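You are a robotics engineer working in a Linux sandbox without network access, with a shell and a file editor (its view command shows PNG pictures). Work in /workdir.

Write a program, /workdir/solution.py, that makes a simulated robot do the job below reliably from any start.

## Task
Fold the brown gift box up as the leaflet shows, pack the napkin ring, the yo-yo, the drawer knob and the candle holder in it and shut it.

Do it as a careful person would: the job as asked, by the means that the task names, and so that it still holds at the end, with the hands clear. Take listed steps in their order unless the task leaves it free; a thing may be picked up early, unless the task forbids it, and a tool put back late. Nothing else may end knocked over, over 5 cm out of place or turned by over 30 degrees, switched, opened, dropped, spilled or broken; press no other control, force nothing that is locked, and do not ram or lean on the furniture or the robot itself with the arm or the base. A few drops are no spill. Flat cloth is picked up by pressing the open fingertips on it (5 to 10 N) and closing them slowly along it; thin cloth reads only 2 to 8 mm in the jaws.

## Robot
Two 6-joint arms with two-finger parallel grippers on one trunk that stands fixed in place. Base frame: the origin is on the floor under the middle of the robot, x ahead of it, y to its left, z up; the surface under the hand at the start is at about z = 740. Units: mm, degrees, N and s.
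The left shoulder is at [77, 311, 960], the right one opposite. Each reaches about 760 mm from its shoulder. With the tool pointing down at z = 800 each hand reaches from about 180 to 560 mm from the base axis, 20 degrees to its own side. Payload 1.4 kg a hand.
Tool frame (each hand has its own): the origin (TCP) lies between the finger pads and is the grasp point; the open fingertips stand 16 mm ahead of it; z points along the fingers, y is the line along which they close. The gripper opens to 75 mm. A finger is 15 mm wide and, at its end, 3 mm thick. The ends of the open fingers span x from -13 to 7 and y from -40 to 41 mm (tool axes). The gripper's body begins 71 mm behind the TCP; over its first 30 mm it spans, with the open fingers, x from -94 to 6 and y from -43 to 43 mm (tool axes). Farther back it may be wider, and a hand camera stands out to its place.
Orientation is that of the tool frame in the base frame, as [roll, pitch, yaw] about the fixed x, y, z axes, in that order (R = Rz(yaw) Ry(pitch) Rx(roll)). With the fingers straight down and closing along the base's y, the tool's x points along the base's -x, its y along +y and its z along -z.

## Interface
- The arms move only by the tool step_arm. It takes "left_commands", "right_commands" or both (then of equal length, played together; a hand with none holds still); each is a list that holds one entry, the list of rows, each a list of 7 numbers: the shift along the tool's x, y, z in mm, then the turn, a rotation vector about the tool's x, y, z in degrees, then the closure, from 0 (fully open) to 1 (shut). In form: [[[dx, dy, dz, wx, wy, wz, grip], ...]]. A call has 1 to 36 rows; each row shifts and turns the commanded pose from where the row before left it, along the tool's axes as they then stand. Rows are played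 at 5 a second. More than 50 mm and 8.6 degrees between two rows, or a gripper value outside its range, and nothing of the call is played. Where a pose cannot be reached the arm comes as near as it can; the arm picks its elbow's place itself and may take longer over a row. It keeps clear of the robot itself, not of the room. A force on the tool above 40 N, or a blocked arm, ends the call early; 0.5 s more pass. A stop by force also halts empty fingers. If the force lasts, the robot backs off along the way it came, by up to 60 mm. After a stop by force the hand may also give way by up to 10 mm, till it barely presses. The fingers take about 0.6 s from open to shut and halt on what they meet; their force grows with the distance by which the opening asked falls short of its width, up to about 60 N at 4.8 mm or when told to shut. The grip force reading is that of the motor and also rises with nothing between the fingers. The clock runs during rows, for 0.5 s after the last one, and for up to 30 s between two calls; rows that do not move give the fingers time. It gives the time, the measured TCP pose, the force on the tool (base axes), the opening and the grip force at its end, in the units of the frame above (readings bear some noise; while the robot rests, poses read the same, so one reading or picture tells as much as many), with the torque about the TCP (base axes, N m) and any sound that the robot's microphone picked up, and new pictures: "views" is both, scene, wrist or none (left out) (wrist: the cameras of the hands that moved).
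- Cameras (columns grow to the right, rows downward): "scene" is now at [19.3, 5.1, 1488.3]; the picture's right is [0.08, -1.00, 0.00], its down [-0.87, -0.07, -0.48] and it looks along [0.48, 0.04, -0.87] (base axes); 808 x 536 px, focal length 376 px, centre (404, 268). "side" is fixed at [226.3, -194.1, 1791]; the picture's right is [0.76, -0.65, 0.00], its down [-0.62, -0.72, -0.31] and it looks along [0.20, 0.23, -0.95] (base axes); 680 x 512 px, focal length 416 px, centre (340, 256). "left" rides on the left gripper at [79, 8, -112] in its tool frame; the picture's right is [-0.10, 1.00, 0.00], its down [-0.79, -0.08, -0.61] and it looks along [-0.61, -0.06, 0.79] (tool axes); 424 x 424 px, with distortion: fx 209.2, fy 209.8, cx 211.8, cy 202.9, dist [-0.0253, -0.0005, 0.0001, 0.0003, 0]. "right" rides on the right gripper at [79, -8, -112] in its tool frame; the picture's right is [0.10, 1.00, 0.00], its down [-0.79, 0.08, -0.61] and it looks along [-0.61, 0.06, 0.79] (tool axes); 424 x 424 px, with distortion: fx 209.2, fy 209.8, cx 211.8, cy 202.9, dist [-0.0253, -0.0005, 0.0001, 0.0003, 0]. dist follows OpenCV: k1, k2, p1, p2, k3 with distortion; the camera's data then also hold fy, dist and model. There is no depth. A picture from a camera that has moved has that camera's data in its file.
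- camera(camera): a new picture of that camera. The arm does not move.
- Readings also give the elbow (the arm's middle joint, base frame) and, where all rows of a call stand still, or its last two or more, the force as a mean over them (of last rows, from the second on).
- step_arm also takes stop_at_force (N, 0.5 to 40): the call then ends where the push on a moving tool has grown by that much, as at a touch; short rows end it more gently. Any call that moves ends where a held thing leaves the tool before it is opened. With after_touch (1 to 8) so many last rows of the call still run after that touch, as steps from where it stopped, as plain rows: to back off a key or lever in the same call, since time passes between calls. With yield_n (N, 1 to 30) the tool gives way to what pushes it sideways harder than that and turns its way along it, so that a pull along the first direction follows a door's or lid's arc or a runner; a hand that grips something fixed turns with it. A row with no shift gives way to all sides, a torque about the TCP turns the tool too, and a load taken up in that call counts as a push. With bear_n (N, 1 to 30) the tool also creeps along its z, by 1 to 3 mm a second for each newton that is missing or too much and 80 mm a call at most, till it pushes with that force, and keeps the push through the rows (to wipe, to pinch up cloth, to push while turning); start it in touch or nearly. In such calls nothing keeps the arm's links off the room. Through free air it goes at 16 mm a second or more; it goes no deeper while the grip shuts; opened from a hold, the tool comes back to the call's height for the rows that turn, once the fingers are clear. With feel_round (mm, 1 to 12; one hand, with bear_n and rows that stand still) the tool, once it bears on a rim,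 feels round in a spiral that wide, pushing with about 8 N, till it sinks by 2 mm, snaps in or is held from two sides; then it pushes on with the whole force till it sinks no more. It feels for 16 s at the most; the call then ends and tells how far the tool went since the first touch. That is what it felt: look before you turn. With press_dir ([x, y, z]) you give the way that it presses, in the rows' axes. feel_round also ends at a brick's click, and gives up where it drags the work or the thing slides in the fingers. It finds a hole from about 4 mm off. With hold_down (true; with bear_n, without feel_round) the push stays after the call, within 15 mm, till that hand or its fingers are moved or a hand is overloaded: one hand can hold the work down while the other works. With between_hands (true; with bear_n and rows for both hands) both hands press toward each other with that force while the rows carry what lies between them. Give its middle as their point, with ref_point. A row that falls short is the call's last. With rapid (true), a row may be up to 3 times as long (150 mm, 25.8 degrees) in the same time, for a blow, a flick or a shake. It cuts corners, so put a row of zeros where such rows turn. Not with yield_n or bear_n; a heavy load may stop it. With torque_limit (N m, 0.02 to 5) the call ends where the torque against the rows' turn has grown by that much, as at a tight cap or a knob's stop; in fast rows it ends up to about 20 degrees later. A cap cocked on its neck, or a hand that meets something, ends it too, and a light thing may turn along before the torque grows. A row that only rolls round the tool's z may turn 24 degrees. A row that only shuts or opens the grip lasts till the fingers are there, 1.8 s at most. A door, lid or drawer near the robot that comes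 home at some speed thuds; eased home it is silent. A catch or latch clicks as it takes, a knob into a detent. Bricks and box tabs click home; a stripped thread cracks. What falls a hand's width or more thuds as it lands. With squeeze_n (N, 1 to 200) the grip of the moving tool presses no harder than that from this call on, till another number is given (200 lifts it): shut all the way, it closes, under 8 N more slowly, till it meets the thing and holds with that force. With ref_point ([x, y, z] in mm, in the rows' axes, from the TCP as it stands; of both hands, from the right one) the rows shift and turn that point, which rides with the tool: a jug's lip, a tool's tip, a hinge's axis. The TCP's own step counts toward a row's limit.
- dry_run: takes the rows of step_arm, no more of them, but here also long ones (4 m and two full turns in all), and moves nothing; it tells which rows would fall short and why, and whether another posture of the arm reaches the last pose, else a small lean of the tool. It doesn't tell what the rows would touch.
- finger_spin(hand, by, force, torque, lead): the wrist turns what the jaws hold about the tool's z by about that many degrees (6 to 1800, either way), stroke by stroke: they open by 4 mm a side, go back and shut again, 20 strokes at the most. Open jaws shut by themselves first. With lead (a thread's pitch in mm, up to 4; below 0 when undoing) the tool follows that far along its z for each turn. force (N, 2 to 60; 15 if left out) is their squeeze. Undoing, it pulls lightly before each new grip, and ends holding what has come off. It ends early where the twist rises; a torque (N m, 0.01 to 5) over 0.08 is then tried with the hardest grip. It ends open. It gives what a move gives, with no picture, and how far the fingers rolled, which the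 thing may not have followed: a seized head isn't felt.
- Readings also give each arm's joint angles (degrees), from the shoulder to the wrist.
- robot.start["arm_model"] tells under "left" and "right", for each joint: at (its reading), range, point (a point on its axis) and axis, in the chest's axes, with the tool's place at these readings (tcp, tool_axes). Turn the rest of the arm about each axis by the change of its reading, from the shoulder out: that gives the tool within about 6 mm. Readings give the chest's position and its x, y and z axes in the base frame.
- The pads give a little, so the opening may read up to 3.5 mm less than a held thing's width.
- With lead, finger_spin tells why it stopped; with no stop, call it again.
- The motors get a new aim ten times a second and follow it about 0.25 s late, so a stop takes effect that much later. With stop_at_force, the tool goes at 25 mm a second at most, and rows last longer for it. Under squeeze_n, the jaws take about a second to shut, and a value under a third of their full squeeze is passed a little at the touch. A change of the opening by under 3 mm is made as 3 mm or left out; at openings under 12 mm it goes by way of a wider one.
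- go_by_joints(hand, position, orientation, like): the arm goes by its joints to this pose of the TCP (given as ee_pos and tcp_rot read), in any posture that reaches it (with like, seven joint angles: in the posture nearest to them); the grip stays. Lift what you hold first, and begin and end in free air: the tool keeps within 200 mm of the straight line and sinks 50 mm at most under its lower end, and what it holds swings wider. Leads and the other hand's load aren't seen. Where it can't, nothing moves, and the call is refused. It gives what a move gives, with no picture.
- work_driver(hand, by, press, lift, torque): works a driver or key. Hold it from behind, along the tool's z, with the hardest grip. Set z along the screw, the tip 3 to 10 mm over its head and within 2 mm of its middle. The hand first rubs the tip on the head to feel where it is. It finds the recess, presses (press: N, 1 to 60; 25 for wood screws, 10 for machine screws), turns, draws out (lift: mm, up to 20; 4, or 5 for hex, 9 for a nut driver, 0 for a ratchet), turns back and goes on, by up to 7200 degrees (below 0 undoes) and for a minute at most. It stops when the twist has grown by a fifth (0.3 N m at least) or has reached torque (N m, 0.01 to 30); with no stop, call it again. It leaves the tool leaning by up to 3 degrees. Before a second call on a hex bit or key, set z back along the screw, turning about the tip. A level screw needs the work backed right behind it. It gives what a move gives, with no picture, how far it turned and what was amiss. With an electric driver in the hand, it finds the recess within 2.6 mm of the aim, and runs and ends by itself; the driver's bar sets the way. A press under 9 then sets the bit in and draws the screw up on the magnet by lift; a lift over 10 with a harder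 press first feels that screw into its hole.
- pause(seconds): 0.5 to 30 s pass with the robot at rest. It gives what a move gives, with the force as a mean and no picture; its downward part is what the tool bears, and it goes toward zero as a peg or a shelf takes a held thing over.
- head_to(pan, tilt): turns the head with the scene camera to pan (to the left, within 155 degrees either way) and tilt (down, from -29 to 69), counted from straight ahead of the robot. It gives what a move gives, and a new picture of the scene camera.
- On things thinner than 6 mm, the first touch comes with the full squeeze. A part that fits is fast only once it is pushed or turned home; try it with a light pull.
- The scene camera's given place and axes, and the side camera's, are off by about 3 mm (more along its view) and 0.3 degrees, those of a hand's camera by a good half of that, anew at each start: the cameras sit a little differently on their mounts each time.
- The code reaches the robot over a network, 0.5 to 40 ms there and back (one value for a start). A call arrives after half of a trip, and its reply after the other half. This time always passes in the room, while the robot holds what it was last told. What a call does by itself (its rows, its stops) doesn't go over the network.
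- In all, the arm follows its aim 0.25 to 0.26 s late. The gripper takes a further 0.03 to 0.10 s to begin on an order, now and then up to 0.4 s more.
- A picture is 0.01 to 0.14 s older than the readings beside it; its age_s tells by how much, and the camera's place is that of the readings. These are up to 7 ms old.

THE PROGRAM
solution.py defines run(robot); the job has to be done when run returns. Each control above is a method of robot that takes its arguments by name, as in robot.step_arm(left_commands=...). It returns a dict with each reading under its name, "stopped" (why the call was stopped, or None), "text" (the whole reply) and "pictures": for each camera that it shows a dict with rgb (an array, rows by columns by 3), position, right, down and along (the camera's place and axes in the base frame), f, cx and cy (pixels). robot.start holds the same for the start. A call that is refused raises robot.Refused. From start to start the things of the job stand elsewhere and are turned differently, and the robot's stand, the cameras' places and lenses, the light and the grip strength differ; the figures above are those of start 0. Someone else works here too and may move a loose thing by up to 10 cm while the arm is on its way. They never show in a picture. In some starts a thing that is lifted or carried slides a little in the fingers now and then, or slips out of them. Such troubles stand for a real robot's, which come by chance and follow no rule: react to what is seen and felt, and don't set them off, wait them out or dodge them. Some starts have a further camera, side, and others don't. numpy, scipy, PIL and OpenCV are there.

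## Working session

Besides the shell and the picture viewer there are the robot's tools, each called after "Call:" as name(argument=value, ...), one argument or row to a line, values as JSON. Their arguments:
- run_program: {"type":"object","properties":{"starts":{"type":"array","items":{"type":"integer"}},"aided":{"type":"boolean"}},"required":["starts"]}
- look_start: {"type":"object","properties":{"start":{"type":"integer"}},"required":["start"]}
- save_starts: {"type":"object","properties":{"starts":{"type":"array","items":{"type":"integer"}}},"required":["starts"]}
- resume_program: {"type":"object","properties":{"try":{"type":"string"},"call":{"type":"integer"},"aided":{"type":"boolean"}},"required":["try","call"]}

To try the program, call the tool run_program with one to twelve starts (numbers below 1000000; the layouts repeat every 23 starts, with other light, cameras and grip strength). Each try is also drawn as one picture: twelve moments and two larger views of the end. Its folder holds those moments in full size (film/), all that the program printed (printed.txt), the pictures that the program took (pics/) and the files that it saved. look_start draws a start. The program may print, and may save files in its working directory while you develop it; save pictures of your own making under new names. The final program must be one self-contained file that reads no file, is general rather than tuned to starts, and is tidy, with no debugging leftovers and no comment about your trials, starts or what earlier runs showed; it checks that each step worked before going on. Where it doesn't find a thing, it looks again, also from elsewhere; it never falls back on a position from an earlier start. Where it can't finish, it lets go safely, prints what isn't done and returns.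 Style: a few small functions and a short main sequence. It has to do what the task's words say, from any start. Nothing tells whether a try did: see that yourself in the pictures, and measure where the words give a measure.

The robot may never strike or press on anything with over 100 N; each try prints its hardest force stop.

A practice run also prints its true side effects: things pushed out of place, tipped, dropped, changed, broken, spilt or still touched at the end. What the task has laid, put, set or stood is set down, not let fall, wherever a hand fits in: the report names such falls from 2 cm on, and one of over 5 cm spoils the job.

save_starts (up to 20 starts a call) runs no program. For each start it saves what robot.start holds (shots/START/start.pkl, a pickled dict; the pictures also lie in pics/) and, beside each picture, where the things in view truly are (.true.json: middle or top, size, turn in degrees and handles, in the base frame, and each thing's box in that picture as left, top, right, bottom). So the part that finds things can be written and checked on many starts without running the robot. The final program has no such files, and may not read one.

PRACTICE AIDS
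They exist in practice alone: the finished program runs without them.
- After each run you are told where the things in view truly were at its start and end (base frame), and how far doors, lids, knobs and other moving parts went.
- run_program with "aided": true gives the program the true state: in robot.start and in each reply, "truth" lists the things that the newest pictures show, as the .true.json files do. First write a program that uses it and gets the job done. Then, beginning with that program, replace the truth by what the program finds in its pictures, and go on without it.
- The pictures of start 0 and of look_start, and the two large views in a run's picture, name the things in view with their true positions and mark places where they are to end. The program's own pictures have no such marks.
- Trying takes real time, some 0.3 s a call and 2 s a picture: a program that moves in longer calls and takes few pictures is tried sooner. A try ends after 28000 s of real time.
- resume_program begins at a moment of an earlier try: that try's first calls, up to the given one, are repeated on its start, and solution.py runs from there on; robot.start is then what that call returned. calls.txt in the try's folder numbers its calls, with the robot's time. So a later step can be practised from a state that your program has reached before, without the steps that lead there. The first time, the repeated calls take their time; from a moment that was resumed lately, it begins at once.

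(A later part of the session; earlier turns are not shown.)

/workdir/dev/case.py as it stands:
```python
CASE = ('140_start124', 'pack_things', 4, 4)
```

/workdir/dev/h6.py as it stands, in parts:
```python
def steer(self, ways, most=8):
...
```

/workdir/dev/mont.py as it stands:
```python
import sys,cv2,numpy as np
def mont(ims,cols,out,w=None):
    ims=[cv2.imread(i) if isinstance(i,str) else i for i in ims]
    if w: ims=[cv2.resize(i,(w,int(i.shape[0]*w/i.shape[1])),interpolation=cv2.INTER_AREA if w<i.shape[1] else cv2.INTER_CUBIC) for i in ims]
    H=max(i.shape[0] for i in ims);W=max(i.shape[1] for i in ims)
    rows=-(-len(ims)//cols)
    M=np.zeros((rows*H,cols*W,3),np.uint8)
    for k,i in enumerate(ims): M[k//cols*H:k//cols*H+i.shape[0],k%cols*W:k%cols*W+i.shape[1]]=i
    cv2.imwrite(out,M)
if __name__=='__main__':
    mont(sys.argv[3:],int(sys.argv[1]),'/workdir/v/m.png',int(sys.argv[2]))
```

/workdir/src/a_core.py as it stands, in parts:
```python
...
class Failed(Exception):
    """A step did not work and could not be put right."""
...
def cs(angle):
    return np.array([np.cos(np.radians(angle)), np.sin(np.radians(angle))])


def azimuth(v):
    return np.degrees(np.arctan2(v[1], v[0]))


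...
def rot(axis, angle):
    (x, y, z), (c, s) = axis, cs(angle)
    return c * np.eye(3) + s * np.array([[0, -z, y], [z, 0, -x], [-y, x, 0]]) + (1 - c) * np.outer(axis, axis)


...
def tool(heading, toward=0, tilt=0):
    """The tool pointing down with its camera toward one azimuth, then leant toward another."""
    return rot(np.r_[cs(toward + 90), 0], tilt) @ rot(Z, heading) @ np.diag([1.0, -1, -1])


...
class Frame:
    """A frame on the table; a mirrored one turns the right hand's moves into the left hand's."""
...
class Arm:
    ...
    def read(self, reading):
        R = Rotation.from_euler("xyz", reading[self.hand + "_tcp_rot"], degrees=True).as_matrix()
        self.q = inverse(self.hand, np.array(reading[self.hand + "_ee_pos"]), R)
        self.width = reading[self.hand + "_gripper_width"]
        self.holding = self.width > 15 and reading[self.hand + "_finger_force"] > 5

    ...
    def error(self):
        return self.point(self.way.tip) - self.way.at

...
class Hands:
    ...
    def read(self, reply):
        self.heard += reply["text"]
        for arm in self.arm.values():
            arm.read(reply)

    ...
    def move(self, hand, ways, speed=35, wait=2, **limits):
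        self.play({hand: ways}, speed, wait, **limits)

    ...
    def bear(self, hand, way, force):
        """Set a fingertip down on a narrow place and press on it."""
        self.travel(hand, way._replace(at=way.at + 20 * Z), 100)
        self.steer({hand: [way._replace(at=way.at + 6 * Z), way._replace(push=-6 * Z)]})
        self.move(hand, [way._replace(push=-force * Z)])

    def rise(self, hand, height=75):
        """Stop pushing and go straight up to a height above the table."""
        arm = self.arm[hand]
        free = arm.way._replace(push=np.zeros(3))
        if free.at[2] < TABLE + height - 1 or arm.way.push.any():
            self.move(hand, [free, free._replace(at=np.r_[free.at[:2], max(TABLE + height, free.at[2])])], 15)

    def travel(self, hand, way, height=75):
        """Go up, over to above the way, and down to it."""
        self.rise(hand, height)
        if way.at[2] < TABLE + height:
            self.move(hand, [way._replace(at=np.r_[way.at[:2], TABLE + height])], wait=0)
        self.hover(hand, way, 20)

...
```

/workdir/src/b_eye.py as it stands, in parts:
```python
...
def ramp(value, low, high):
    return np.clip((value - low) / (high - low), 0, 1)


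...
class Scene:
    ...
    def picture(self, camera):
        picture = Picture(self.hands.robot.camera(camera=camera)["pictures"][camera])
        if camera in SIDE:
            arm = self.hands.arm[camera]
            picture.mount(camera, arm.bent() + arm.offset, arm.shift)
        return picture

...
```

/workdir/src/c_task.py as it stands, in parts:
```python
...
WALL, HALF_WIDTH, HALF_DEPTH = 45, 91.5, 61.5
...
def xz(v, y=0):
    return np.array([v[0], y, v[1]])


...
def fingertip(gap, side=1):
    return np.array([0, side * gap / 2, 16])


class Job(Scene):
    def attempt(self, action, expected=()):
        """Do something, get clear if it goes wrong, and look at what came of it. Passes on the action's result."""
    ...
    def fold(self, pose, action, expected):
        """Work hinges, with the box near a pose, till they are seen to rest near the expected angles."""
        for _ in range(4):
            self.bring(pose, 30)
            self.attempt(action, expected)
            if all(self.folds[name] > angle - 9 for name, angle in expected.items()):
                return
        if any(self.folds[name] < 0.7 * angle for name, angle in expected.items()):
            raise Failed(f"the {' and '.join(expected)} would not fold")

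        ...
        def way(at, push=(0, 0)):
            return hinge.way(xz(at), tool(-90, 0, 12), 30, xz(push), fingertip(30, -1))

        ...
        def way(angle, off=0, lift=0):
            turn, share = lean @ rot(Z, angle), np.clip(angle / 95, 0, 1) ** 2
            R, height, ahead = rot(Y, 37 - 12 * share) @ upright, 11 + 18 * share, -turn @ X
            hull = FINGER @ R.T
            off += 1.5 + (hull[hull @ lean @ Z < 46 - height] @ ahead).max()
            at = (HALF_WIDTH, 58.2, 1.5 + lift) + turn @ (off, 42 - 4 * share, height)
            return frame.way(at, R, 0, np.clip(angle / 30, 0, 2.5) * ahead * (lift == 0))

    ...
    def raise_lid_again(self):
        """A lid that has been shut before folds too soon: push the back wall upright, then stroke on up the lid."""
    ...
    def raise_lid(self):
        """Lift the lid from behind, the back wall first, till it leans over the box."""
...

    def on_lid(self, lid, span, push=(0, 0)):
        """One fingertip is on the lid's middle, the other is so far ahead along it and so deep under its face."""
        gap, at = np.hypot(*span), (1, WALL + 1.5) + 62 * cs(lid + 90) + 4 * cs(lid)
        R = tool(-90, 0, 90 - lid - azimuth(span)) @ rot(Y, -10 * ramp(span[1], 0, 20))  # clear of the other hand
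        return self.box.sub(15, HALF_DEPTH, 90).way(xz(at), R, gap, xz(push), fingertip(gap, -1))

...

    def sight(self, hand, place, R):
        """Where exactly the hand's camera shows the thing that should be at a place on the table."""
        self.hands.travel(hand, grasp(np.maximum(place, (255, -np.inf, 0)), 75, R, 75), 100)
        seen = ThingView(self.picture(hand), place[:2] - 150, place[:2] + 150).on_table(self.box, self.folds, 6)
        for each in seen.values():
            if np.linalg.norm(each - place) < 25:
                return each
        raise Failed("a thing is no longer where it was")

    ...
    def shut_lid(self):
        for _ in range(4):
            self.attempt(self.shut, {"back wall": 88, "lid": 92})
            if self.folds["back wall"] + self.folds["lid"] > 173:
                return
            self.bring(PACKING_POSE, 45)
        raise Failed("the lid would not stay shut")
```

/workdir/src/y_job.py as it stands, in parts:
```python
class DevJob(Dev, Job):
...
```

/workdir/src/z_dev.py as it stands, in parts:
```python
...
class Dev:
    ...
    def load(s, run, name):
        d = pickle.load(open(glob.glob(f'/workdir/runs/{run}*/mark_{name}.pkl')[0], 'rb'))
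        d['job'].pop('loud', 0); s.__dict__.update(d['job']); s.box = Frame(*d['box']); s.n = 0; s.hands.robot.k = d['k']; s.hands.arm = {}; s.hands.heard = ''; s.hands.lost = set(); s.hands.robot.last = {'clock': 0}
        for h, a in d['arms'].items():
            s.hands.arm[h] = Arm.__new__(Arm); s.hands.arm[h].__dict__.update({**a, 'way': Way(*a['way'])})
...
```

```bash
cd /workdir && cat /tmp/case7.sh; cat dev/f8.py; cat dev/h7.py; cat src/y_job.py; diff <(sed -n '/def on_lid/,/def sight/p' dev/final_v3.py) <(sed -n '/def on_lid/,/def sight/p' src/c_task.py)
```

```text
#!/bin/bash
cd /workdir; echo "CASE = ('$1', 'pack_things', $2, $3)" > dev/case.py; ./mk.sh dev/case.py dev/tuck.py dev/h7.py
def run(robot):
    j = DevJob(robot); j.loud = ('shut', 'slide'); j.film = {'raise_lid': ('scene',), 'tuck_flap': ('scene', 'right'), 'raise_lid_again': ('scene',)}
    j.script()
exec(open('/workdir/dev/h6.py').read().split('def run')[0])
def run(robot):
    j = DevJob(robot); j.load(CASE[0], CASE[1]); H = j.hands; j.loud = ('shut',) * 0; j.picture('scene')
    tuck, sub0, first = j.tuck_flap, Frame.sub, [1]
    def sub(self, *a):
        f = sub0(self, *a); f.origin[2] = self.origin[2]; return f
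    def bad(_):
        box = j.box
        if first:
            first.pop(); j.box = box.sub(0, CASE[2]); j.box.origin[2] += CASE[3]; Frame.sub = sub
        try: tuck()
        finally: j.box = box; Frame.sub = sub0
    DevJob.tuck_flap = bad
    j.shut_lid()

class DevJob(Dev, Job):
    STEPS = ['lay_out', 'raise_sides', 'turn_ears_in', 'lock_front', 'fold_lid', 'pack_things', 'shut_lid']
    def __init__(s, robot):
        Job.__init__(s, DevHands(robot)); s.hands.job = s; s.T = {}; s.bias = None
    def picture(s, camera):
        p = Job.picture(s, camera); r = s.hands.robot.reply
        s.seen = s.note(r); pickle.dump({**r, 'mount': (p.position, p.axes)}, open(f'snap{s.n:03d}_{camera}.pkl', 'wb')); s.n += 1
        return p
    def look(s, expected=()):
        Job.look(s, expected); T = s.seen; b = T.get('box'); out = [f'#{s.n - 1}', np.r_[s.box.origin[:2], s.box.yaw]]
        if b:
            e = np.r_[s.box.origin[:2] - b['centre'][:2], wrap(s.box.yaw - b['yaw'])]
            if s.bias is None: s.bias = e; out.append('bias')
            else: e = e - s.bias
            out.append('(%.1f %.1f %.1f)' % tuple(e) + (f" TILT {b['tilt']}" if b['tilt'] > 1 else ''))
        for n, a in s.folds.items():
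            t = T.get(n, {}).get('now')
            if n in expected or (t is not None and abs(t - a) > 9): out.append(f"{ab(n)}={a:.0f}" + (f"/{t:.0f}" if t is not None else ''))
        for n in LOOKS:
            if n in s.things and n in T and np.linalg.norm(s.things[n][:2] - T[n]['centre'][:2]) > 16: out.append(f"!{ab(n)} {s.things[n][:2]}/{T[n]['centre']}")
            if n in T and T[n]['tilt'] > 10: out.append(f"{ab(n)} tilt {T[n]['tilt']}")
        out.append('[' + ' '.join(ab(n) for n in s.things) + ']')
        log('  ', *out)
    def attempt(s, action, expected=()):
        f = getattr(action, 'func', action); s.hands.quiet = f.__name__ not in getattr(s, 'loud', ())
        log(f"{s.hands.robot.last['clock']:.0f}s c{s.hands.robot.k}", f.__name__, *[a for a in getattr(action, 'args', ()) if not isinstance(a, Frame)]); LOG.flush()
        s.save(f'c{s.hands.robot.k}')
        def act():
            try: return action()
            except Failed as e: log('   TROUBLE', e); raise
        return Job.attempt(s, act, expected)
    def calibrate(s):
        Job.calibrate(s)
        for h, a in s.hands.arm.items(): log('   calib', h[0], [len(v[2][0]) for v in a.views[-4:]], np.round(a.offset, 1).tolist(), a.shift)
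    def newcomer(s, before):
        f = Job.newcomer(s, before); log('   in', f); return f
    def pick(s, hand, place, R):
        if s.hands.virtual: return s.hands.hover(hand, grasp(place, 22, R, 75))
        Job.pick(s, hand, place, R); a = s.hands.arm[hand]
        t = min((np.array(s.T[n]['centre'][:2]) for n in LOOKS if n in s.T), key=lambda c: np.linalg.norm(c - place[:2]), default=None)
        log('   picked', hand[0], a.way.at[:2], 'true', t, f'tilt {np.degrees(np.arccos(min(1, -R[2, 2]))):.0f} w{a.width:.0f}')
    def script(s, frm=None, to=None):
        for n in s.STEPS[s.STEPS.index(frm) + 1 if frm else 0:s.STEPS.index(to) + 1 if to else None]:
            getattr(s, n)(); s.mark(n)
3,4c3,4
<         gap, at = np.hypot(*span), (1, WALL + 1.5) + 59 * cs(lid + 90) + 1.5 * cs(lid)
<         R = tool(-90, 0, 90 - lid - azimuth(span))
---
>         gap, at = np.hypot(*span), (1, WALL + 1.5) + 62 * cs(lid + 90) + 4 * cs(lid)
>         R = tool(-90, 0, 90 - lid - azimuth(span)) @ rot(Y, -10 * ramp(span[1], 0, 20))  # clear of the other hand
8c8
<         """Hook the leading finger over the lid's flap and lead that in behind the front wall."""
---
>         """Hook the leading finger over the lid's flap, fold that under while the lid is high, and lead it in."""
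10,11c10,11
<             push = (flap - 52) / 12 * cs(lid - 77) + cs(lid + 193)
<             return self.on_lid(lid, (54.5, 1.5) + 26 * cs(flap) + 1.5 * cs(flap - 90), push)
---
>             lever, push = np.interp(lid, (55, 70), (30, 26)), (flap - 52) / 10 * cs(lid - 77) + (0, -1)
>             return self.on_lid(lid, (51.5, 1.5) + lever * cs(flap) + 1.5 * cs(flap - 90), push)
13,17c13,22
<         self.hands.move("right", [self.on_lid(57, gap * cs(10), (-1, -1)) for gap in range(15, 73, 8)], 5)
<         self.hands.move("right", [hooked(57, a) for a in range(52, 100, 10)], 5)
<         self.hands.steer({"right": [hooked(a, 112) for a in (58, 64, 70, 75)]}, 3)
<         unhook = [self.on_lid(75 + 5 * u, (48 + 26 * u, 26 - 20 * u), (0, -2 - 2 * u)) for u in np.linspace(0, 1, 6)]
<         self.hands.move("right", unhook, 4)
---
>         hands = self.hands
>         ways = [hooked(55, a) for a in (52, 64, 76, 88, 98)] + [hooked(a, 104) for a in (58, 64, 69, 73)]
>         unhook = [self.on_lid(73 + 7 * u, (48 + 26 * u, 26 - 20 * u), (0, -2 - 2 * u)) for u in np.linspace(0, 1, 6)]
>         hands.move("right", [self.on_lid(55, gap * cs(10), (-1, -1)) for gap in range(15, 73, 8)], 5)
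>         for lift in (0, 6, 12):
>             hands.steer({"right": [way._replace(at=way.at + lift * Z) for way in ways]}, 4)
>             if hands.arm["right"].error()[2] < 7:
>                 return hands.move("right", unhook, 4)
>         hands.rise("right", 190)
>         raise Failed("the lid's flap catches on the front wall")
21c26
<         hands, anchor = self.hands, self.box.way((-18, -54, 50), tool(0, -85, 66))
---
>         hands, anchor = self.hands, self.box.way((-30, -54, 50), tool(0, -85, 68))
29c34
<             hands.move("left", [anchor, anchor._replace(at=self.box.at(-18, -95, 58))], 8)
---
>             hands.move("left", [anchor, anchor._replace(at=self.box.at(-30, -95, 58))], 8)
```

```bash
cd /workdir && python3 - <<'EOF'
p='src/c_task.py'; s=open(p).read()
a=s.index('    def on_lid('); b=s.index('    def sight(')
new='''    def on_lid(self, lid, span, push=(0, 0), off=0):
        """One fingertip is on the lid's middle, the other is so far ahead along it and so deep under its face."""
        gap, at = np.hypot(*span), (1, WALL + 1.5) + 62 * cs(lid + 90) + (3 + off) * cs(lid)
        R = tool(-90, 0, 90 - lid - azimuth(span)) @ rot(Y, -10 * ramp(span[1], 0, 20))  # clear of the other hand
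        return self.box.sub(15, HALF_DEPTH, 90).way(xz(at), R, gap, xz(push), fingertip(gap, -1))

    def tuck_flap(self, off):
        """Hook the leading finger over the lid's flap, fold that under while the lid is high, and lead it in."""
        def hooked(lid, flap):
            lever, push = np.interp(lid, (55, 70), (30, 26)), (flap - 52) / 10 * cs(lid - 77) + (0, -1)
            return self.on_lid(lid, (51.5, 1.5) + lever * cs(flap) + 1.5 * cs(flap - 90), push, off)

        hands = self.hands
        hands.move("right", [self.on_lid(55, gap * cs(10), (-1, -1), off) for gap in range(15, 73, 8)], 5)
        hands.steer({"right": [hooked(55, a) for a in (52, 64, 76, 88, 98)] + [hooked(a, 104) for a in (58, 64, 69, 73)]}, 4)
        if hands.arm["right"].error()[2] > 7:
            hands.rise("right", 180)
            raise Failed("the lid's flap catches on the front wall")
        hands.move("right", [self.on_lid(73 + 7 * u, (48 + 26 * u, 26 - 20 * u), (0, -2 - 2 * u), off * (1 - u))
                             for u in np.linspace(0, 1, 6)], 4)

    def shut(self, off):
        """Tuck the lid's flap in, unless it is in already, while the left hand holds the box; then press the lid home."""
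        hands, anchor = self.hands, self.box.way((-30, -54, 50), tool(0, -85, 68))
        if self.folds["lid"] < 70:
            hands.bear("left", anchor, 20)
            if self.folds["lid"] < 20:
                self.raise_lid()
            else:
                self.raise_lid_again()
            self.tuck_flap(off)
            hands.move("left", [anchor, anchor._replace(at=self.box.at(-30, -95, 58))], 8)
        else:
            hands.travel("right", self.on_lid(70, (74, -10)), 130)
        hands.steer({"right": [self.on_lid(a, (74, -10), (0, -3)) for a in (86, 92)]})
        hands.rise("right", 180)

'''
s=s[:a]+new+s[b:]
s=s.replace('''        for _ in range(4):
            self.attempt(self.shut, {"back wall": 88, "lid": 92})''','''        for off in (0, 4, -3, 8, 0):
            self.attempt(partial(self.shut, off), {"back wall": 88, "lid": 92})''')
open(p,'w').write(s)
EOF
cat dev/h6.py dev/tuck.py; cat > dev/h7.py <<'EOF'
exec(open('/workdir/dev/h6.py').read().split('def run')[0])
def run(robot):
    j = DevJob(robot); j.load(CASE[0], CASE[1]); H = j.hands; j.loud = ('shut',) * 0; j.picture('scene')
    tuck, sub0 = j.tuck_flap, Frame.sub
    def sub(self, *a):
        f = sub0(self, *a); f.origin[2] = self.origin[2]; return f
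    def bad(_, off):
        box = j.box
        j.box = box.sub(0, CASE[2]); j.box.origin[2] += CASE[3]; Frame.sub = sub
        try: tuck(off)
        finally: j.box = box; Frame.sub = sub0
    DevJob.tuck_flap = bad
    j.shut_lid()
EOF
/tmp/case7.sh 140_start124 -8 -8; ls runs | tail -3
```

```text
def steer(self, ways, most=8):
    extra = {hand: np.zeros(3) for hand in ways}
    for n, step in enumerate(zip(*ways.values())):
        for k in range(4):
            self.play({hand: [way._replace(push=way.push + extra[hand])] for hand, way in zip(ways, step)}, 5, 1)
            for hand in ways:
                extra[hand] -= 0.18 * self.arm[hand].error()
                extra[hand] *= most / max(np.linalg.norm(extra[hand]), most)
            if all(np.linalg.norm(self.arm[hand].error()) < 3 for hand in ways):
                break
        if most == 4 and n in (0, 2, 4, 5, 6, 8): state(self.job, f'{n} x{k + 1}')
DevHands.steer = steer
def run(robot):
    j = DevJob(robot); j.load(CASE[0], CASE[1]); H = j.hands; box = j.box
    if CASE[1] == 'raised':
        j.T = pickle.load(open(glob.glob(f'/workdir/runs/{CASE[0]}/mark_raised.pkl')[0], 'rb'))['job']['T']
        anchor = H.arm['left'].way._replace(push=np.zeros(3))
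    else:
        anchor = j.box.way((-30, -54, 50), tool(0, -85, 68)); H.bear('left', anchor, 20); j.raise_lid(); j.picture('scene'); j.mark('raised')
    j.box = box.sub(0, CASE[2]); j.box.origin[2] += CASE[3]
    tilt = Frame.sub
    def sub(self, *a):
        f = tilt(self, *a); f.origin[2] = self.origin[2]; return f
    Frame.sub = sub
    j.tuck_flap(); state(j, 'unhooked')
    H.move("left", [anchor, anchor._replace(at=box.at(-30, -95, 58))], 8)
    H.steer({"right": [j.on_lid(a, (74, -10), (0, -3)) for a in (86, 92)]}); H.rise('right', 100)
    Frame.sub = tilt; j.box = box; j.look({"back wall": 88, "lid": 92, 'flap': 85})
def state(j, tag=''):
    j.picture('right'); T = j.seen
    if 'lid' not in T or 'flap' not in T: j.picture('scene'); T = {**T, **j.seen}
    if 'lid' not in T: return log('   ', tag, 'no lid')
    box = j.T['box']; l = T['lid']['now']; c = np.array(T['lid']['centre']); y = (c[:2] - box['centre'][:2]) @ cs(box['yaw'] + 90); z = c[2] - 740
    b = min(np.arange(0, 95, .5), key=lambda b: np.linalg.norm((61.5, 1.5) + 45 * cs(b) + 56.75 * cs(b + l) - (y, z)))
    f = T.get('flap', {}).get('now', np.nan); h = (61.5, 1.5) + 45 * cs(b) + 113.5 * cs(b + l); e = h + 37 * cs(b + l + f)
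    a = j.hands.arm['right']; lead = j.box.local(a.point(fingertip(a.width, 1)))
    A, O = (balls(k, j.hands.arm[k].bent() + j.hands.arm[k].offset, j.hands.arm[k].width) + np.r_[j.hands.arm[k].shift, 0] for k in ('right', 'left'))
    log(f"    {tag} #{j.n - 1} B{b:.0f} A{b + l - 90:.0f} F{f:.0f} edge({e[0]:.0f},{e[1]:.0f}) tip({lead[1]:.0f},{lead[2]:.0f}) along {(lead[1:] - h) @ cs(b + l + f):.0f} off {(lead[1:] - h) @ cs(b + l + f - 90):.0f}",
        'e', a.error() @ j.box.R, 'push', a.way.push @ j.box.R, 'F', np.array(j.hands.robot.last['right_wrist_force']) @ j.box.R, 'box', np.array(box['centre'][:2]), round(box['yaw']),
        'clr', round((np.linalg.norm(A[:, None, :3] - O[None, :, :3], axis=2) - A[:, 3:] - O[:, 3]).min()))
153_start124
154_start124
155_start124
```

Call:
resume_program(
  try="140_start124",
  call=609,
  aided=true,
)

```text
start 124: the program ran to its end; ended at 1608 s after 299 calls; force stops 0; side effects: none; picture: runs/156_start124/film.png
truly, at the start (base frame, mm): brown gift box middle [408.0, -135.0, 741.0], turned -64.0 degrees; napkin ring middle [454.0, 169.0, 754.0], turned 12.0 degrees; brown gift box inside top [409.0, -134.0, 743.0], turned -64.0 degrees; yo-yo middle [358.0, 172.0, 754.0], turned 93.0 degrees; drawer knob middle [327.0, -356.0, 753.0], turned -112.0 degrees; candle holder middle [425.0, -428.0, 753.0], turned -164.0 degrees; brown gift box left front ear middle [280.0, -70.0, 741.0], turned to -0.0 degrees (shut 90.0, open 0.0); brown gift box left side middle [358.0, -32.0, 741.0], turned to 0.0 degrees (shut 90.0, open 0.0); brown gift box inner wall middle [286.0, -194.0, 741.0], turned to 0.0 degrees (shut 90.0, open 0.0); brown gift box left back ear middle [433.0, 4.0,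 741.0], turned to 0.0 degrees (shut 90.0, open 0.0); brown gift box wall top middle [309.0, -183.0, 741.0], turned to -0.0 degrees (shut 90.0, open 0.0); brown gift box right front ear middle [379.0, -276.0, 741.0], turned to -0.0 degrees (shut 90.0, open 0.0); brown gift box front wall middle [332.0, -172.0, 741.0], turned to -0.0 degrees (shut 90.0, open 0.0); brown gift box right side middle [457.0, -238.0, 741.0], turned to 0.0 degrees (shut 90.0, open 0.0); brown gift box back wall middle [484.0, -98.0, 741.0], turned to -0.0 degrees (shut 90.0, open 0.0); brown gift box left lid wing middle [512.0, 30.0, 741.0], turned to 0.0 degrees (shut 90.0, open 0.0)
truly, at the end (base frame, mm): brown gift box middle [330.0, 48.0, 741.0], turned 154.0 degrees; napkin ring middle [329.0, 83.0, 757.0], turned -71.0 degrees; brown gift box inside top [330.0, 46.0, 743.0], turned 154.0 degrees; yo-yo middle [284.0, 101.0, 757.0], turned 98.0 degrees; drawer knob middle [381.0, 62.0, 756.0], turned 160.0 degrees; candle holder middle [350.0, 41.0, 756.0], turned 128.0 degrees; brown gift box wall top middle [356.0, 100.0, 786.0], turned to 94.0 degrees (shut 90.0, open 0.0); brown gift box front wall middle [358.0, 103.0, 764.0], turned to 89.4 degrees (shut 90.0, open 0.0); brown gift box inner wall middle [355.0, 97.0, 764.0], turned to 85.1 degrees (shut 90.0, open 0.0); brown gift box right side middle [248.0, 88.0, 764.0], turned to 89.6 degrees (shut 90.0, open 0.0); brown gift box left lid wing middle [368.0, -64.0, 832.0], turned to 102.9 degrees (shut 90.0, open 0.0); brown gift box lid flap middle [290.0, -34.0, 897.0], turned to 50.1 degrees (shut 90.0, open 0.0); brown gift box lid middle [287.0, -42.0, 828.0], turned to 43.5 degrees (shut 90.0, open 0.0); brown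 gift box right lid wing middle [219.0, 9.0, 832.0], turned to 102.8 degrees (shut 90.0, open 0.0); brown gift box left back ear middle [364.0, -34.0, 764.0], turned to 89.3 degrees (shut 90.0, open 0.0); brown gift box right back ear middle [245.0, 25.0, 764.0], turned to 90.5 degrees (shut 90.0, open 0.0)
truly, parts that move: brown gift box left front ear turns from 90 (shut) to 0 (open) degrees: -0 at the start, -0 to -0 on the way, -0 at the end; brown gift box left side turns from 90 (shut) to 0 (open) degrees: 0 at the start, 0 to 89.8 on the way, 89.6 at the end; brown gift box inner wall turns from 90 (shut) to 0 (open) degrees: 0 at the start, 0 to 91.5 on the way, 85.1 at the end; brown gift box left back ear turns from 90 (shut) to 0 (open) degrees: 0 at the start, 0 to 111.2 on the way, 89.3 at the end; brown gift box wall top turns from 90 (shut) to 0 (open) degrees: -0 at the start, -0 to 95.1 on the way, 94 at the end; brown gift box right front ear turns from 90 (shut) to 0 (open) degrees: -0 at the start, -0 to 90.9 on the way, 90.9 at the end; brown gift box front wall turns from 90 (shut) to 0 (open) degrees: -0 at the start, -0 to 90.6 on the way, 89.4 at the end; brown gift box right side turns from 90 (shut) to 0 (open) degrees: 0 at the start, 0 to 89.8 on the way, 89.6 at the end
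Trouble: the lid's flap catches on the front wall
Trouble: the lid's flap catches on the front wall
Trouble: the jaws missed a thing
Trouble: the jaws missed a thing
Trouble: the jaws missed a thing
Trouble: the jaws missed a thing
Trouble: the jaws missed a thing
Trouble: the jaws missed a thing
Trouble: the jaws missed a thing
Trouble: the jaws missed a thing
Trouble: the jaws missed a thing
Trouble: the jaws missed a thing
Trouble: the jaws missed a thing
Trouble: the jaws missed a thing
```

```bash
cd /workdir && cat runs/156_start124/log.txt | cut -c1-230; tail -5 runs/156_start124/printed.txt
```

```text
0s c610 shut 0
    0 x4 #1 B90 A65 F49 edge(-75,79) tip(-56,103) along 9 off 14 e [ 1.  4. -1.] push [-0. -3.  1.] F [1. 4. 1.] box [336.  -9.] 180 clr 33
    2 x4 #2 B86 A69 F51 edge(-73,68) tip(-52,91) along 7 off 9 e [ 1.  2. -3.] push [ 2.  2. -1.] F [1. 2. 2.] box [336.  -9.] 180 clr 31
    4 x4 #3 B84 A69 F56 edge(-71,65) tip(-48,91) along 4 off 8 e [-1. -3.  3.] push [ 1.  6. -2.] F [-1. -1.  6.] box [336.  -9.] 180 clr 31
    5 x4 #4 B84 A70 F57 edge(-70,64) tip(-49,91) along 4 off 9 e [-0. -6.  8.] push [ 1.  8. -5.] F [ 1. -2. 12.] box [336.  -9.] 180 clr 28
    6 x4 #5 B85 A70 F56 edge(-71,62) tip(-50,90) along 3 off 9 e [-0. -3. 17.] push [ 0.  6. -6.] F [ 1. -2. 15.] box [336. -10.] 180 clr 22
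    8 x4 #6 B85 A71 F56 edge(-71,62) tip(-51,88) along 5 off 8 e [-2. -2. 31.] push [ 0.  5. -5.] F [ 0. -2. 20.] box [336. -10.] 180 clr 13
   TROUBLE the lid's flap catches on the front wall
   #7 [338.  -8. 180.] (0.4 1.6 0.3) WT=85/95 BW=33/38 LID=39/34 []
1218s c682 shut 4
   crank 27+7:3 52-1:1 69-1:1 79-1:1 83-1:2 87-1:2 87-2:3
    0 x4 #8 B94 A44 F42 edge(-58,131) tip(-1,85) along -22 off -42 e [30. 57. -9.] push [-2. -4. -0.] F [ 6. 13.  4.] box [325.  38.] 153 clr 87
    2 x4 #9 B94 A44 F42 edge(-58,130) tip(-1,80) along -23 off -47 e [29. 50. -6.] push [-2. -1. -2.] F [ 7. 10.  2.] box [326.  40.] 152 clr 71
    4 x4 #10 B94 A44 F42 edge(-58,130) tip(3,73) along -27 off -53 e [27. 45. -8.] push [-2.  1. -2.] F [6. 8. 1.] box [327.  40.] 152 clr 59
    5 x4 #11 B94 A45 F42 edge(-59,129) tip(5,68) along -30 off -57 e [26. 45. -7.] push [-2.  1. -2.] F [6. 7. 1.] box [327.  40.] 152 clr 51
    6 x4 #12 B92 A50 F42 edge(-64,118) tip(7,63) along -32 off -58 e [25. 49. -2.] push [-2.  2. -2.] F [ 7.  8. -1.] box [329.  41.] 153 clr 40
    8 x4 #13 B91 A56 F39 edge(-70,107) tip(7,59) along -36 off -54 e [22. 51. 10.] push [-2.  2. -2.] F [ 6. 10.  3.] box [330.  42.] 153 clr 27
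   TROUBLE the lid's flap catches on the front wall
   #14 [336.  43. 157.] (1.8 -0.0 1.6) WT=85/94 IW=94/85 BW=47/46 LID=119/44 !Y [435. -68.]/[286.0, 96.0, 757.0] [Y]
1309s c752 clear_away yo-yo
   hover error r [1. 2. 4.]
   TROUBLE the jaws missed a thing
   #16 [335.  44. 156.] (0.9 0.7 0.9) WT=85/94 IW=94/85 LID=119/44 !Y [432. -70.]/[286.0, 97.0, 757.0] [Y]
1334s c765 clear_away yo-yo
   hover error r [2. 2. 4.]
   TROUBLE the jaws missed a thing
   #18 [335.  45. 156.] (1.3 0.2 0.7) WT=85/94 IW=94/85 LID=120/44 !Y [428. -74.]/[285.0, 97.0, 757.0] [Y]
1359s c778 clear_away yo-yo
   TROUBLE the jaws missed a thing
   #20 [335.  45. 156.] (1.7 0.3 0.8) WT=85/94 LID=120/44 !Y [431. -70.]/[285.0, 97.0, 757.0] [Y]
1384s c791 clear_away yo-yo
   hover error r [1. 5. 3.]
   TROUBLE the jaws missed a thing
   #22 [334.  45. 156.] (0.9 0.8 0.6) WT=85/94 LID=120/44 !Y [427. -74.]/[285.0, 98.0, 757.0] [Y]
1409s c804 clear_away yo-yo
   hover error r [-1.  6. -8.]
   TROUBLE the jaws missed a thing
   #24 [334.  46. 155.] (1.0 0.2 0.5) WT=85/94 LID=120/44 !Y [430. -69.]/[285.0, 98.0, 757.0] [Y]
1434s c817 clear_away yo-yo
   hover error r [ 2.  2. -4.]
   hover error r [-1.  2. -6.]
   TROUBLE the jaws missed a thing
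   #26 [334.  46. 155.] (0.9 0.5 0.5) WT=85/94 LID=120/44 !Y [429. -68.]/[285.0, 99.0, 757.0] [Y]
1458s c830 clear_away yo-yo
   TROUBLE the jaws missed a thing
   #28 [334.  46. 155.] (1.5 0.8 1.2) LID=120/44 !Y [428. -70.]/[285.0, 99.0, 757.0] [Y]
1483s c843 clear_away yo-yo
   hover error r [-0.  2. -5.]
   hover error r [-2.  2. -5.]
   TROUBLE the jaws missed a thing
   #30 [334.  47. 155.] (1.3 0.1 1.2) LID=120/44 !Y [428. -69.]/[285.0, 100.0, 757.0] [Y]
1508s c856 clear_away yo-yo
   hover error r [1. 1. 5.]
   TROUBLE the jaws missed a thing
   #32 [333.  47. 155.] (0.8 0.4 0.9) LID=121/44 !Y [424. -74.]/[285.0, 100.0, 757.0] [Y]
1533s c869 clear_away yo-yo
   hover error r [ 0.  1. -6.]
   TROUBLE the jaws missed a thing
   #34 [333.  47. 155.] (0.7 0.8 0.8) LID=121/44 !Y [425. -71.]/[284.0, 100.0, 757.0] [Y]
1558s c882 clear_away yo-yo
   hover error r [-1.  1. -5.]
   hover error r [-1.  2. -6.]
   hover error r [-0.  3.  4.]
   TROUBLE the jaws missed a thing
   #36 [333.  48. 155.] (0.7 0.2 0.8) LID=120/44 !Y [425. -70.]/[284.0, 101.0, 757.0] [Y]
1583s c895 clear_away yo-yo
   TROUBLE the jaws missed a thing
   #38 [333.  48. 155.] (1.2 0.6 0.7) LID=121/44 !Y [422. -73.]/[284.0, 101.0, 757.0] [Y]
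FAILED the box could not be brought where the hands can work it ['shut_lid']
Trouble: the jaws missed a thing
Trouble: the jaws missed a thing
Trouble: the jaws missed a thing
Trouble: the jaws missed a thing
Trouble: the jaws missed a thing
```

View /workdir/runs/156_start124/film.png

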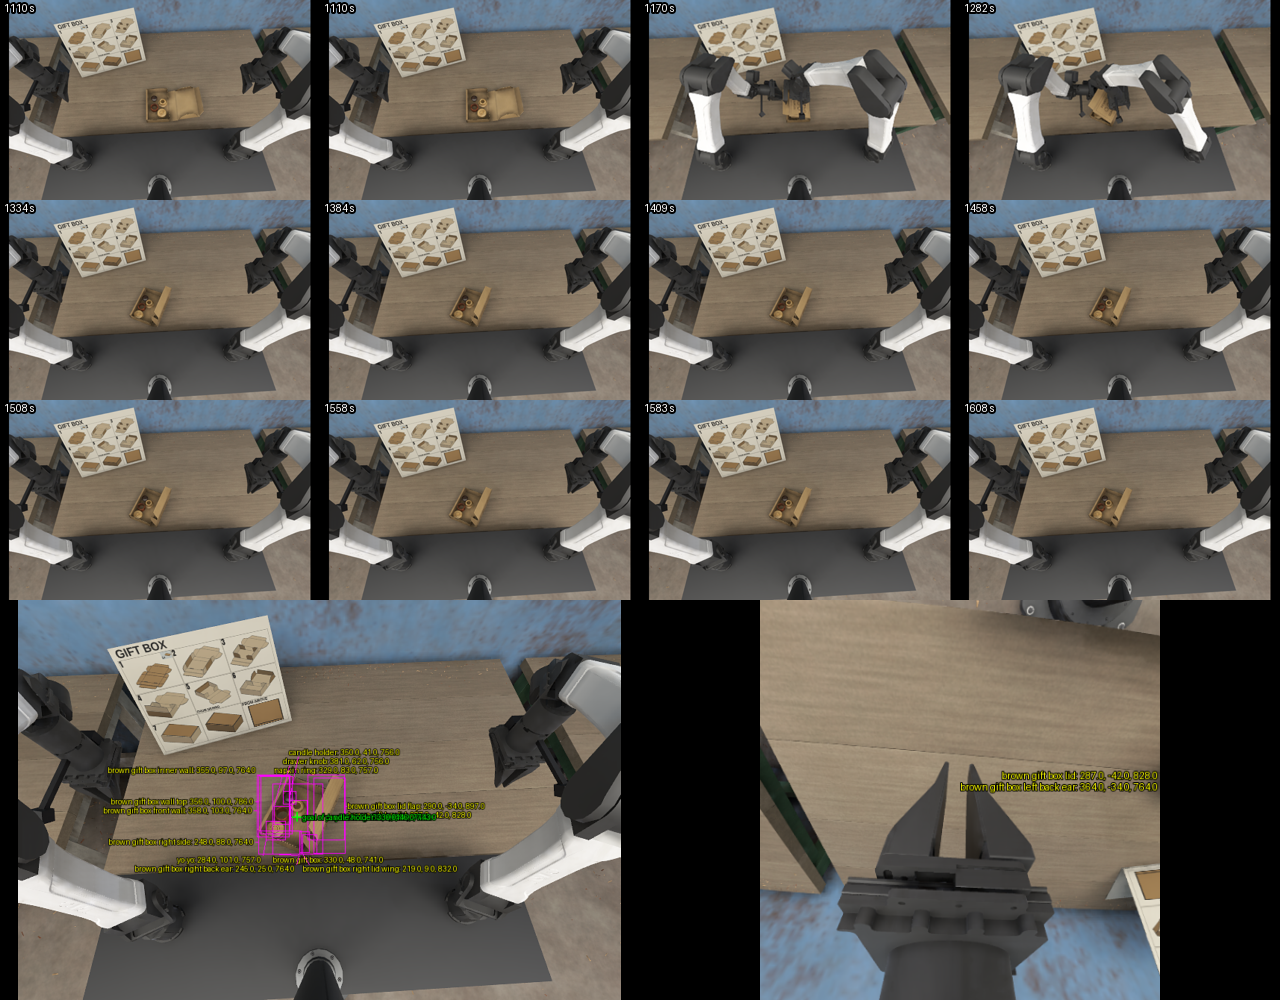

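```bash
cd /workdir && ls runs/156_start124/pics | head -40; cat dev/show.py | head -30; sed -n 1,60p runs/156_start124/calls.txt | tail -3; grep -n "^\s*68[2-9]\|^\s*69[0-9]\|^\s*7[0-2][0-9]" runs/156_start124/calls.txt | cut -c1-160 | head -50
```

```text
669_scene.json
669_scene.png
670_scene.json
670_scene.png
703_right.json
703_right.png
712_right.json
712_right.png
718_right.json
718_right.png
723_right.json
723_right.png
728_right.json
728_right.png
737_right.json
737_right.png
743_scene.json
743_scene.png
770_right.json
770_right.png
779_right.json
779_right.png
788_right.json
788_right.png
793_right.json
793_right.png
799_right.json
799_right.png
808_right.json
808_right.png
814_scene.json
814_scene.png
818_right.json
818_right.png
827_scene.json
827_scene.png
831_right.json
831_right.png
840_scene.json
840_scene.png
import sys,glob,pickle,cv2,numpy as np
sys.path.insert(0,'/workdir/dev')
from mont import mont
# show.py run cols width spec...   spec: 3r / 3l / 3s / 3d [:x0,y0,x1,y1]
run=sorted(glob.glob('/workdir/runs/*'))[int(sys.argv[1])] if sys.argv[1].startswith('-') else glob.glob(f'/workdir/runs/{sys.argv[1]}*')[0]
ims=[]
for s in sys.argv[4:]:
    s,*crop=s.split(':'); c={'r':'right','l':'left','s':'scene','d':'side'}[s[-1]]
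    im=pickle.load(open(f'{run}/snap{int(s[:-1]):03d}_{c}.pkl','rb'))['pictures'][c]['rgb'][...,::-1].copy()
    b=list(map(int,crop[0].split(','))) if crop else {'s':(250,100,560,400),'d':(190,110,510,420)}.get(s[-1],(0,0,424,300))
    im=im[b[1]:b[3],b[0]:b[2]]; w=int(sys.argv[3])
    im=cv2.resize(im,(w,im.shape[0]*w//im.shape[1]),interpolation=cv2.INTER_CUBIC)
    im=((im/255.)**.8*255).astype('u1')
    cv2.putText(im,s,(5,20),0,.7,(0,0,255),2); ims.append(im)
mont(ims,int(sys.argv[2]),'/workdir/v/m.png')
58 85.2 s step_arm
59 86.4 s step_arm
60 87.9 s step_arm
682:682 1218.1 s camera
683:683 1222.4 s step_arm
684:684 1223.7 s step_arm
685:685 1224.8 s step_arm
686:686 1226.2 s step_arm
687:687 1227.5 s step_arm
688:688 1228.4 s step_arm
689:689 1229.3 s step_arm
690:690 1230.2 s step_arm
691:691 1232.6 s step_arm
692:692 1234.7 s step_arm
693:693 1236.8 s step_arm
694:694 1237.9 s step_arm
695:695 1239.8 s step_arm
696:696 1241.6 s step_arm
697:697 1243.7 s step_arm
698:698 1245.2 s step_arm
699:699 1246.3 s step_arm
700:700 1247.3 s step_arm
701:701 1248.2 s step_arm
702:702 1249.1 s step_arm
703:703 1253.5 s step_arm
704:704 1256.6 s step_arm
705:705 1258.3 s step_arm
706:706 1259.5 s step_arm
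707:707 1260.4 s step_arm
708:708 1261.3 s step_arm
709:709 1261.3 s camera
710:710 1262.6 s step_arm
711:711 1263.5 s step_arm
712:712 1264.5 s step_arm
713:713 1265.4 s step_arm
714:714 1266.5 s step_arm
715:715 1267.4 s step_arm
716:716 1268.3 s step_arm
717:717 1269.2 s step_arm
718:718 1269.3 s camera
719:719 1270.4 s step_arm
720:720 1271.3 s step_arm
721:721 1272.2 s step_arm
722:722 1273.1 s step_arm
723:723 1274.3 s step_arm
724:724 1275.2 s step_arm
725:725 1276.1 s step_arm
726:726 1277.0 s step_arm
727:727 1277.0 s camera
728:728 1278.2 s step_arm
729:729 1279.1 s step_arm
```

```bash
cd /workdir && python3 dev/show.py 156 3 420 6r 7s:330,200,560,370 8r 10r 13r 14s:330,200,560,370
```

```text
(no output)
```

View /workdir/v/m.png

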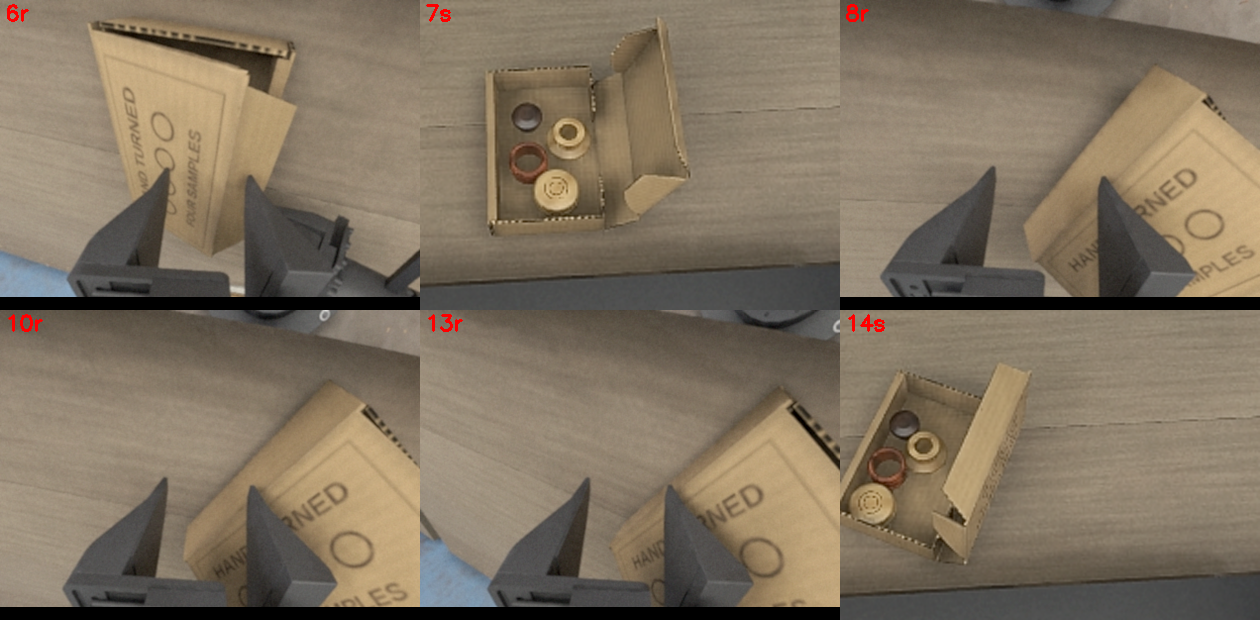

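```bash
cd /workdir && cat src/z_dev.py | sed -n 1,114p | cut -c1-220; ls runs/156_start124/*.pkl | grep -v snap
```

```text
# ================= development rig (not part of the final program)
import pickle, glob, os
LOG = open('log.txt', 'w')
np.set_printoptions(precision=0, suppress=True, linewidth=200)
def log(*a): print(*a, file=LOG, flush=True)
BALLS = [((0, 0, 12), 6, 1), ((-10, 0, -20), 16, 1), ((-25, 0, -48), 24, 1)] + [((x, y, -78), 22, 0) for x in (-15, -44, -72) for y in (-22, 22)] + [((-44, 0, z), 32, 0) for z in (-110, -140, -170)] + [((84, 0, -118), 22
BALLS += [((x, y * k, z), r, 0) for x, y, z, r in ((-88, 50, -64, 12), (12, 46, -60, 10), (-40, 52, -70, 14), (-64, 50, -68, 12), (-14, 50, -66, 12)) for k in (1, -1)]
def balls(hand, q, gap):
    p, R = forward(hand, q); out = [[*(p + R @ (np.array(c) + [0, s * f * gap / 2, 0])), r] for c, r, f in BALLS for s in ((-1, 1) if f else (1,))]
    R = rot(Z, -SIDE[hand] * q[0]); p = np.array([60, 300 * SIDE[hand], 960]) + R @ (20, 0, 0)
    for bend, link, bs in ((q[1], (0, 0, 264), []), (q[2] - 90, (245, 0, 60), [(-121, 0, 14, 52)]), (q[3], (74, 0, 0), [(7, 0, 67, 34), (-26, 0, 66, 34), (-60, 0, 9, 47)])):
        R = R @ rot(Y, bend); p = p + R @ link; out += [[*(p + R @ b[:3]), b[3]] for b in bs]
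    return np.array(out)
LEAF = Frame(565, 25, -85)
def leaflet(A):
    L = LEAF.local(A[:, :3]); return (np.hypot(np.maximum(L[:, 0], 0), np.maximum(np.maximum(L[:, 2] * .578 - L[:, 1] * .816, 0), L[:, 2] - 265)) - A[:, 3]).min()
class Counter:
    def __init__(s, robot): s.robot = robot; s.k = 0; s.start = s.last = robot.start; s.Refused = getattr(robot, 'Refused', Exception)
    def __getattr__(s, a):
        f = getattr(s.robot, a)
        def call(**kw):
            r = f(**kw); s.k += 1
            s.reply = r
            if 'clock' in r: s.last = r
            return r
        return call
class Virtual:
    def __init__(s, n): s.start = pickle.load(open(f'/workdir/shots/{n}/start.pkl', 'rb')); s.n = n
class DevHands(Hands):
    verbose = 1; quiet = True
    def __init__(s, robot):
        s.virtual = isinstance(robot, Virtual)
        if 'left_ee_pos' in robot.start: super().__init__(Counter(robot))
        else: s.robot = Counter(robot)
    def play(s, ways, speed=35, wait=2, **limits):
        import sys
        f = sys._getframe(1); names = []
        while f and len(names) < 2:
            if f.f_code.co_name not in ('move', 'm', 'play'): names.append(f.f_code.co_name)
            f = f.f_back
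        if s.virtual:
            for hand, ws in ways.items():
                arm, oth = s.arm[hand], s.arm[OTHER[hand]]
                st = arm.steps(ws, max(speed, 25)); m = min((10 - arm.strain([w]), i) for i, w in enumerate(st)); d = lf = 999
                O = balls(oth.hand, oth.goal, oth.way.gap)
                for w in st:
                    arm.rows(w); A = balls(hand, arm.goal, w.gap)
                    if len(ways) == 1: d = min(d, (np.linalg.norm(A[:, None, :3] - O[None, :, :3], axis=2) - A[:, 3:] - O[:, 3]).min())
                    lf = min(lf, leaflet(A))
                arm.q = arm.goal + FLEX * arm.lead + BACKLASH * arm.sense
                s.worst = np.minimum(getattr(s, 'worst', 99), (m[0], d, lf))
                if s.verbose and (m[0] < 6 or d < 5 or lf < 10):
                    w = st[m[1]]; log('!!', hand[0], '<'.join(names), f'room {m[0]:.0f} arms {d:.0f} leaf {lf:.0f}', w.at, inverse(hand, w.at - w.R @ w.tip, w.R))
            return
        h0 = len(s.heard); B = s.job.box or FOLDING_POSE; ok = True
        try: super().play(ways, speed, wait, **limits)
        except Failed as e: ok = False; err = e
        extra = [l for l in s.heard[h0:].replace('clock', '\nclock').split('\n') if l and not l.startswith(('left_', 'right_', 'chest', 'head', 'clock', 'stops so far')) and 'joints allow' not in l]
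        if extra: log('   TEXT', names, extra)
        for hand, ws in ways.items():
            arm, w = s.arm[hand], ws[-1]
            if not ok or (not s.quiet and names[0] not in ('hover', 'rise', 'travel', 'withdraw', 'crank', 'touch', 'steer')):
                log(f"{s.robot.last['clock']:.0f}", hand[0], '<'.join(names), B.local(arm.point(w.tip)), 'e', (arm.point(w.tip) - w.at) @ B.R, 'F', np.array(s.robot.last[hand + '_wrist_force']) @ B.R, f'w{arm.width:.1f}'
        if not ok: raise err
        if names[0] in ('hover', 'withdraw', 'calibrate', 'rise') and wait >= 2:
            for hand in ways:
                a = s.arm[hand]
                if not a.way.push.any():
                    with open('free.txt', 'a') as f: print(int(hand == 'left'), ['hover', 'withdraw', 'calibrate', 'rise'].index(names[0]), *np.round(np.r_[a.q, a.aim, a.sense, a.goal], 3).tolist(), file=f)
        if not s.quiet and names[0] in getattr(s.job, 'film', {}): s.job.snap(*s.job.film[names[0]])
    def hover(s, hand, way, speed=35):
        super().hover(hand, way, speed); e = s.arm[hand].error()
        if not s.virtual and np.linalg.norm(e) > 5: log("   hover error", hand[0], e @ s.job.box.R)
    def crank(s, hand, path, start, end):
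        tr = []
        def p(a, f):
            if f and not s.virtual:
                tip = s.arm[hand].point(); r = min(range(start, end + 1), key=lambda a: np.linalg.norm(path(a, 0).at - tip))
                t = path(0, 0).at - path(180, 0).at; t[2] = 0; t = cs(r)[0] * t / np.linalg.norm(t) + cs(r)[1] * Z
                tr.append(f'{r}{(tip - path(r, 0).at) @ t:+.0f}:{f:.0f}')
            return path(a, f)
        f = super().crank(hand, p, start, end)
        if not s.quiet or getattr(s, 'cranks', 0) or max(abs(int(re.search(r'[+-]\d+', x)[0])) for x in tr or ['+0']) > 6 or len(tr) > 30: log('   crank', *tr)
        return f
    def steer(s, ways, *a, **k):
        k0 = s.robot.k; super().steer(ways, *a, **k)
        if not s.quiet: log('   steer', s.robot.k - k0, *[f'{h[0]} e {s.arm[h].error() @ s.job.box.R} push {s.arm[h].way.push @ s.job.box.R}' for h in ways])
    def touch(s, hand, way, force):
        super().touch(hand, way, force)
        if not s.quiet: log('   height', hand[0], round(s.arm[hand].shift[2], 1))
class Dev:
    """mixin: truth, snapshots, marks"""
    n = 0
    def note(s, r):
        t = r.get('truth') or []
        t = t['things'] if isinstance(t, dict) else t
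        seen = {x['name'].replace('brown gift box ', '').replace('brown gift ', '').replace('lid wing', 'wing').replace('lid flap', 'flap'): x for x in t}
        s.T = {**getattr(s, 'T', {}), **seen}; return seen
    def snap(s, *cams):
        for c in cams:
            s.picture(c); log(f'   #{s.n - 1}', ' '.join(f"{ab(n)}={t['now']:.0f}" for n, t in sorted(s.seen.items()) if 'now' in t and abs(t['now']) > 1.5))
    def mark(s, name):
        log('MARK', name, 'call', s.hands.robot.k); s.save(name)
    def save(s, name):
        pickle.dump({'job': {k: v for k, v in s.__dict__.items() if k not in ('hands', 'robot', 'box', 'table', 'view', 'empty', 'loud', 'film')}, 'box': (*s.box.origin[:2], s.box.yaw), 'k': s.hands.robot.k,
                     'arms': {h: {**a.__dict__, 'way': tuple(a.way), 'views': []} for h, a in s.hands.arm.items()}}, open(f'mark_{name}.pkl', 'wb'))
    def load(s, run, name):
        d = pickle.load(open(glob.glob(f'/workdir/runs/{run}*/mark_{name}.pkl')[0], 'rb'))
        d['job'].pop('loud', 0); s.__dict__.update(d['job']); s.box = Frame(*d['box']); s.n = 0; s.hands.robot.k = d['k']; s.hands.arm = {}; s.hands.heard = ''; s.hands.lost = set(); s.hands.robot.last = {'clock': 0}
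        for h, a in d['arms'].items():
            s.hands.arm[h] = Arm.__new__(Arm); s.hands.arm[h].__dict__.update({**a, 'way': Way(*a['way'])})
ab = lambda n: ''.join(w[0] for w in n.split()).upper() if n != 'lid' else 'LID'
runs/156_start124/mark_c610.pkl
runs/156_start124/mark_c682.pkl
runs/156_start124/mark_c752.pkl
runs/156_start124/mark_c765.pkl
runs/156_start124/mark_c778.pkl
runs/156_start124/mark_c791.pkl
runs/156_start124/mark_c804.pkl
runs/156_start124/mark_c817.pkl
runs/156_start124/mark_c830.pkl
runs/156_start124/mark_c843.pkl
runs/156_start124/mark_c856.pkl
runs/156_start124/mark_c869.pkl
runs/156_start124/mark_c882.pkl
runs/156_start124/mark_c895.pkl
```

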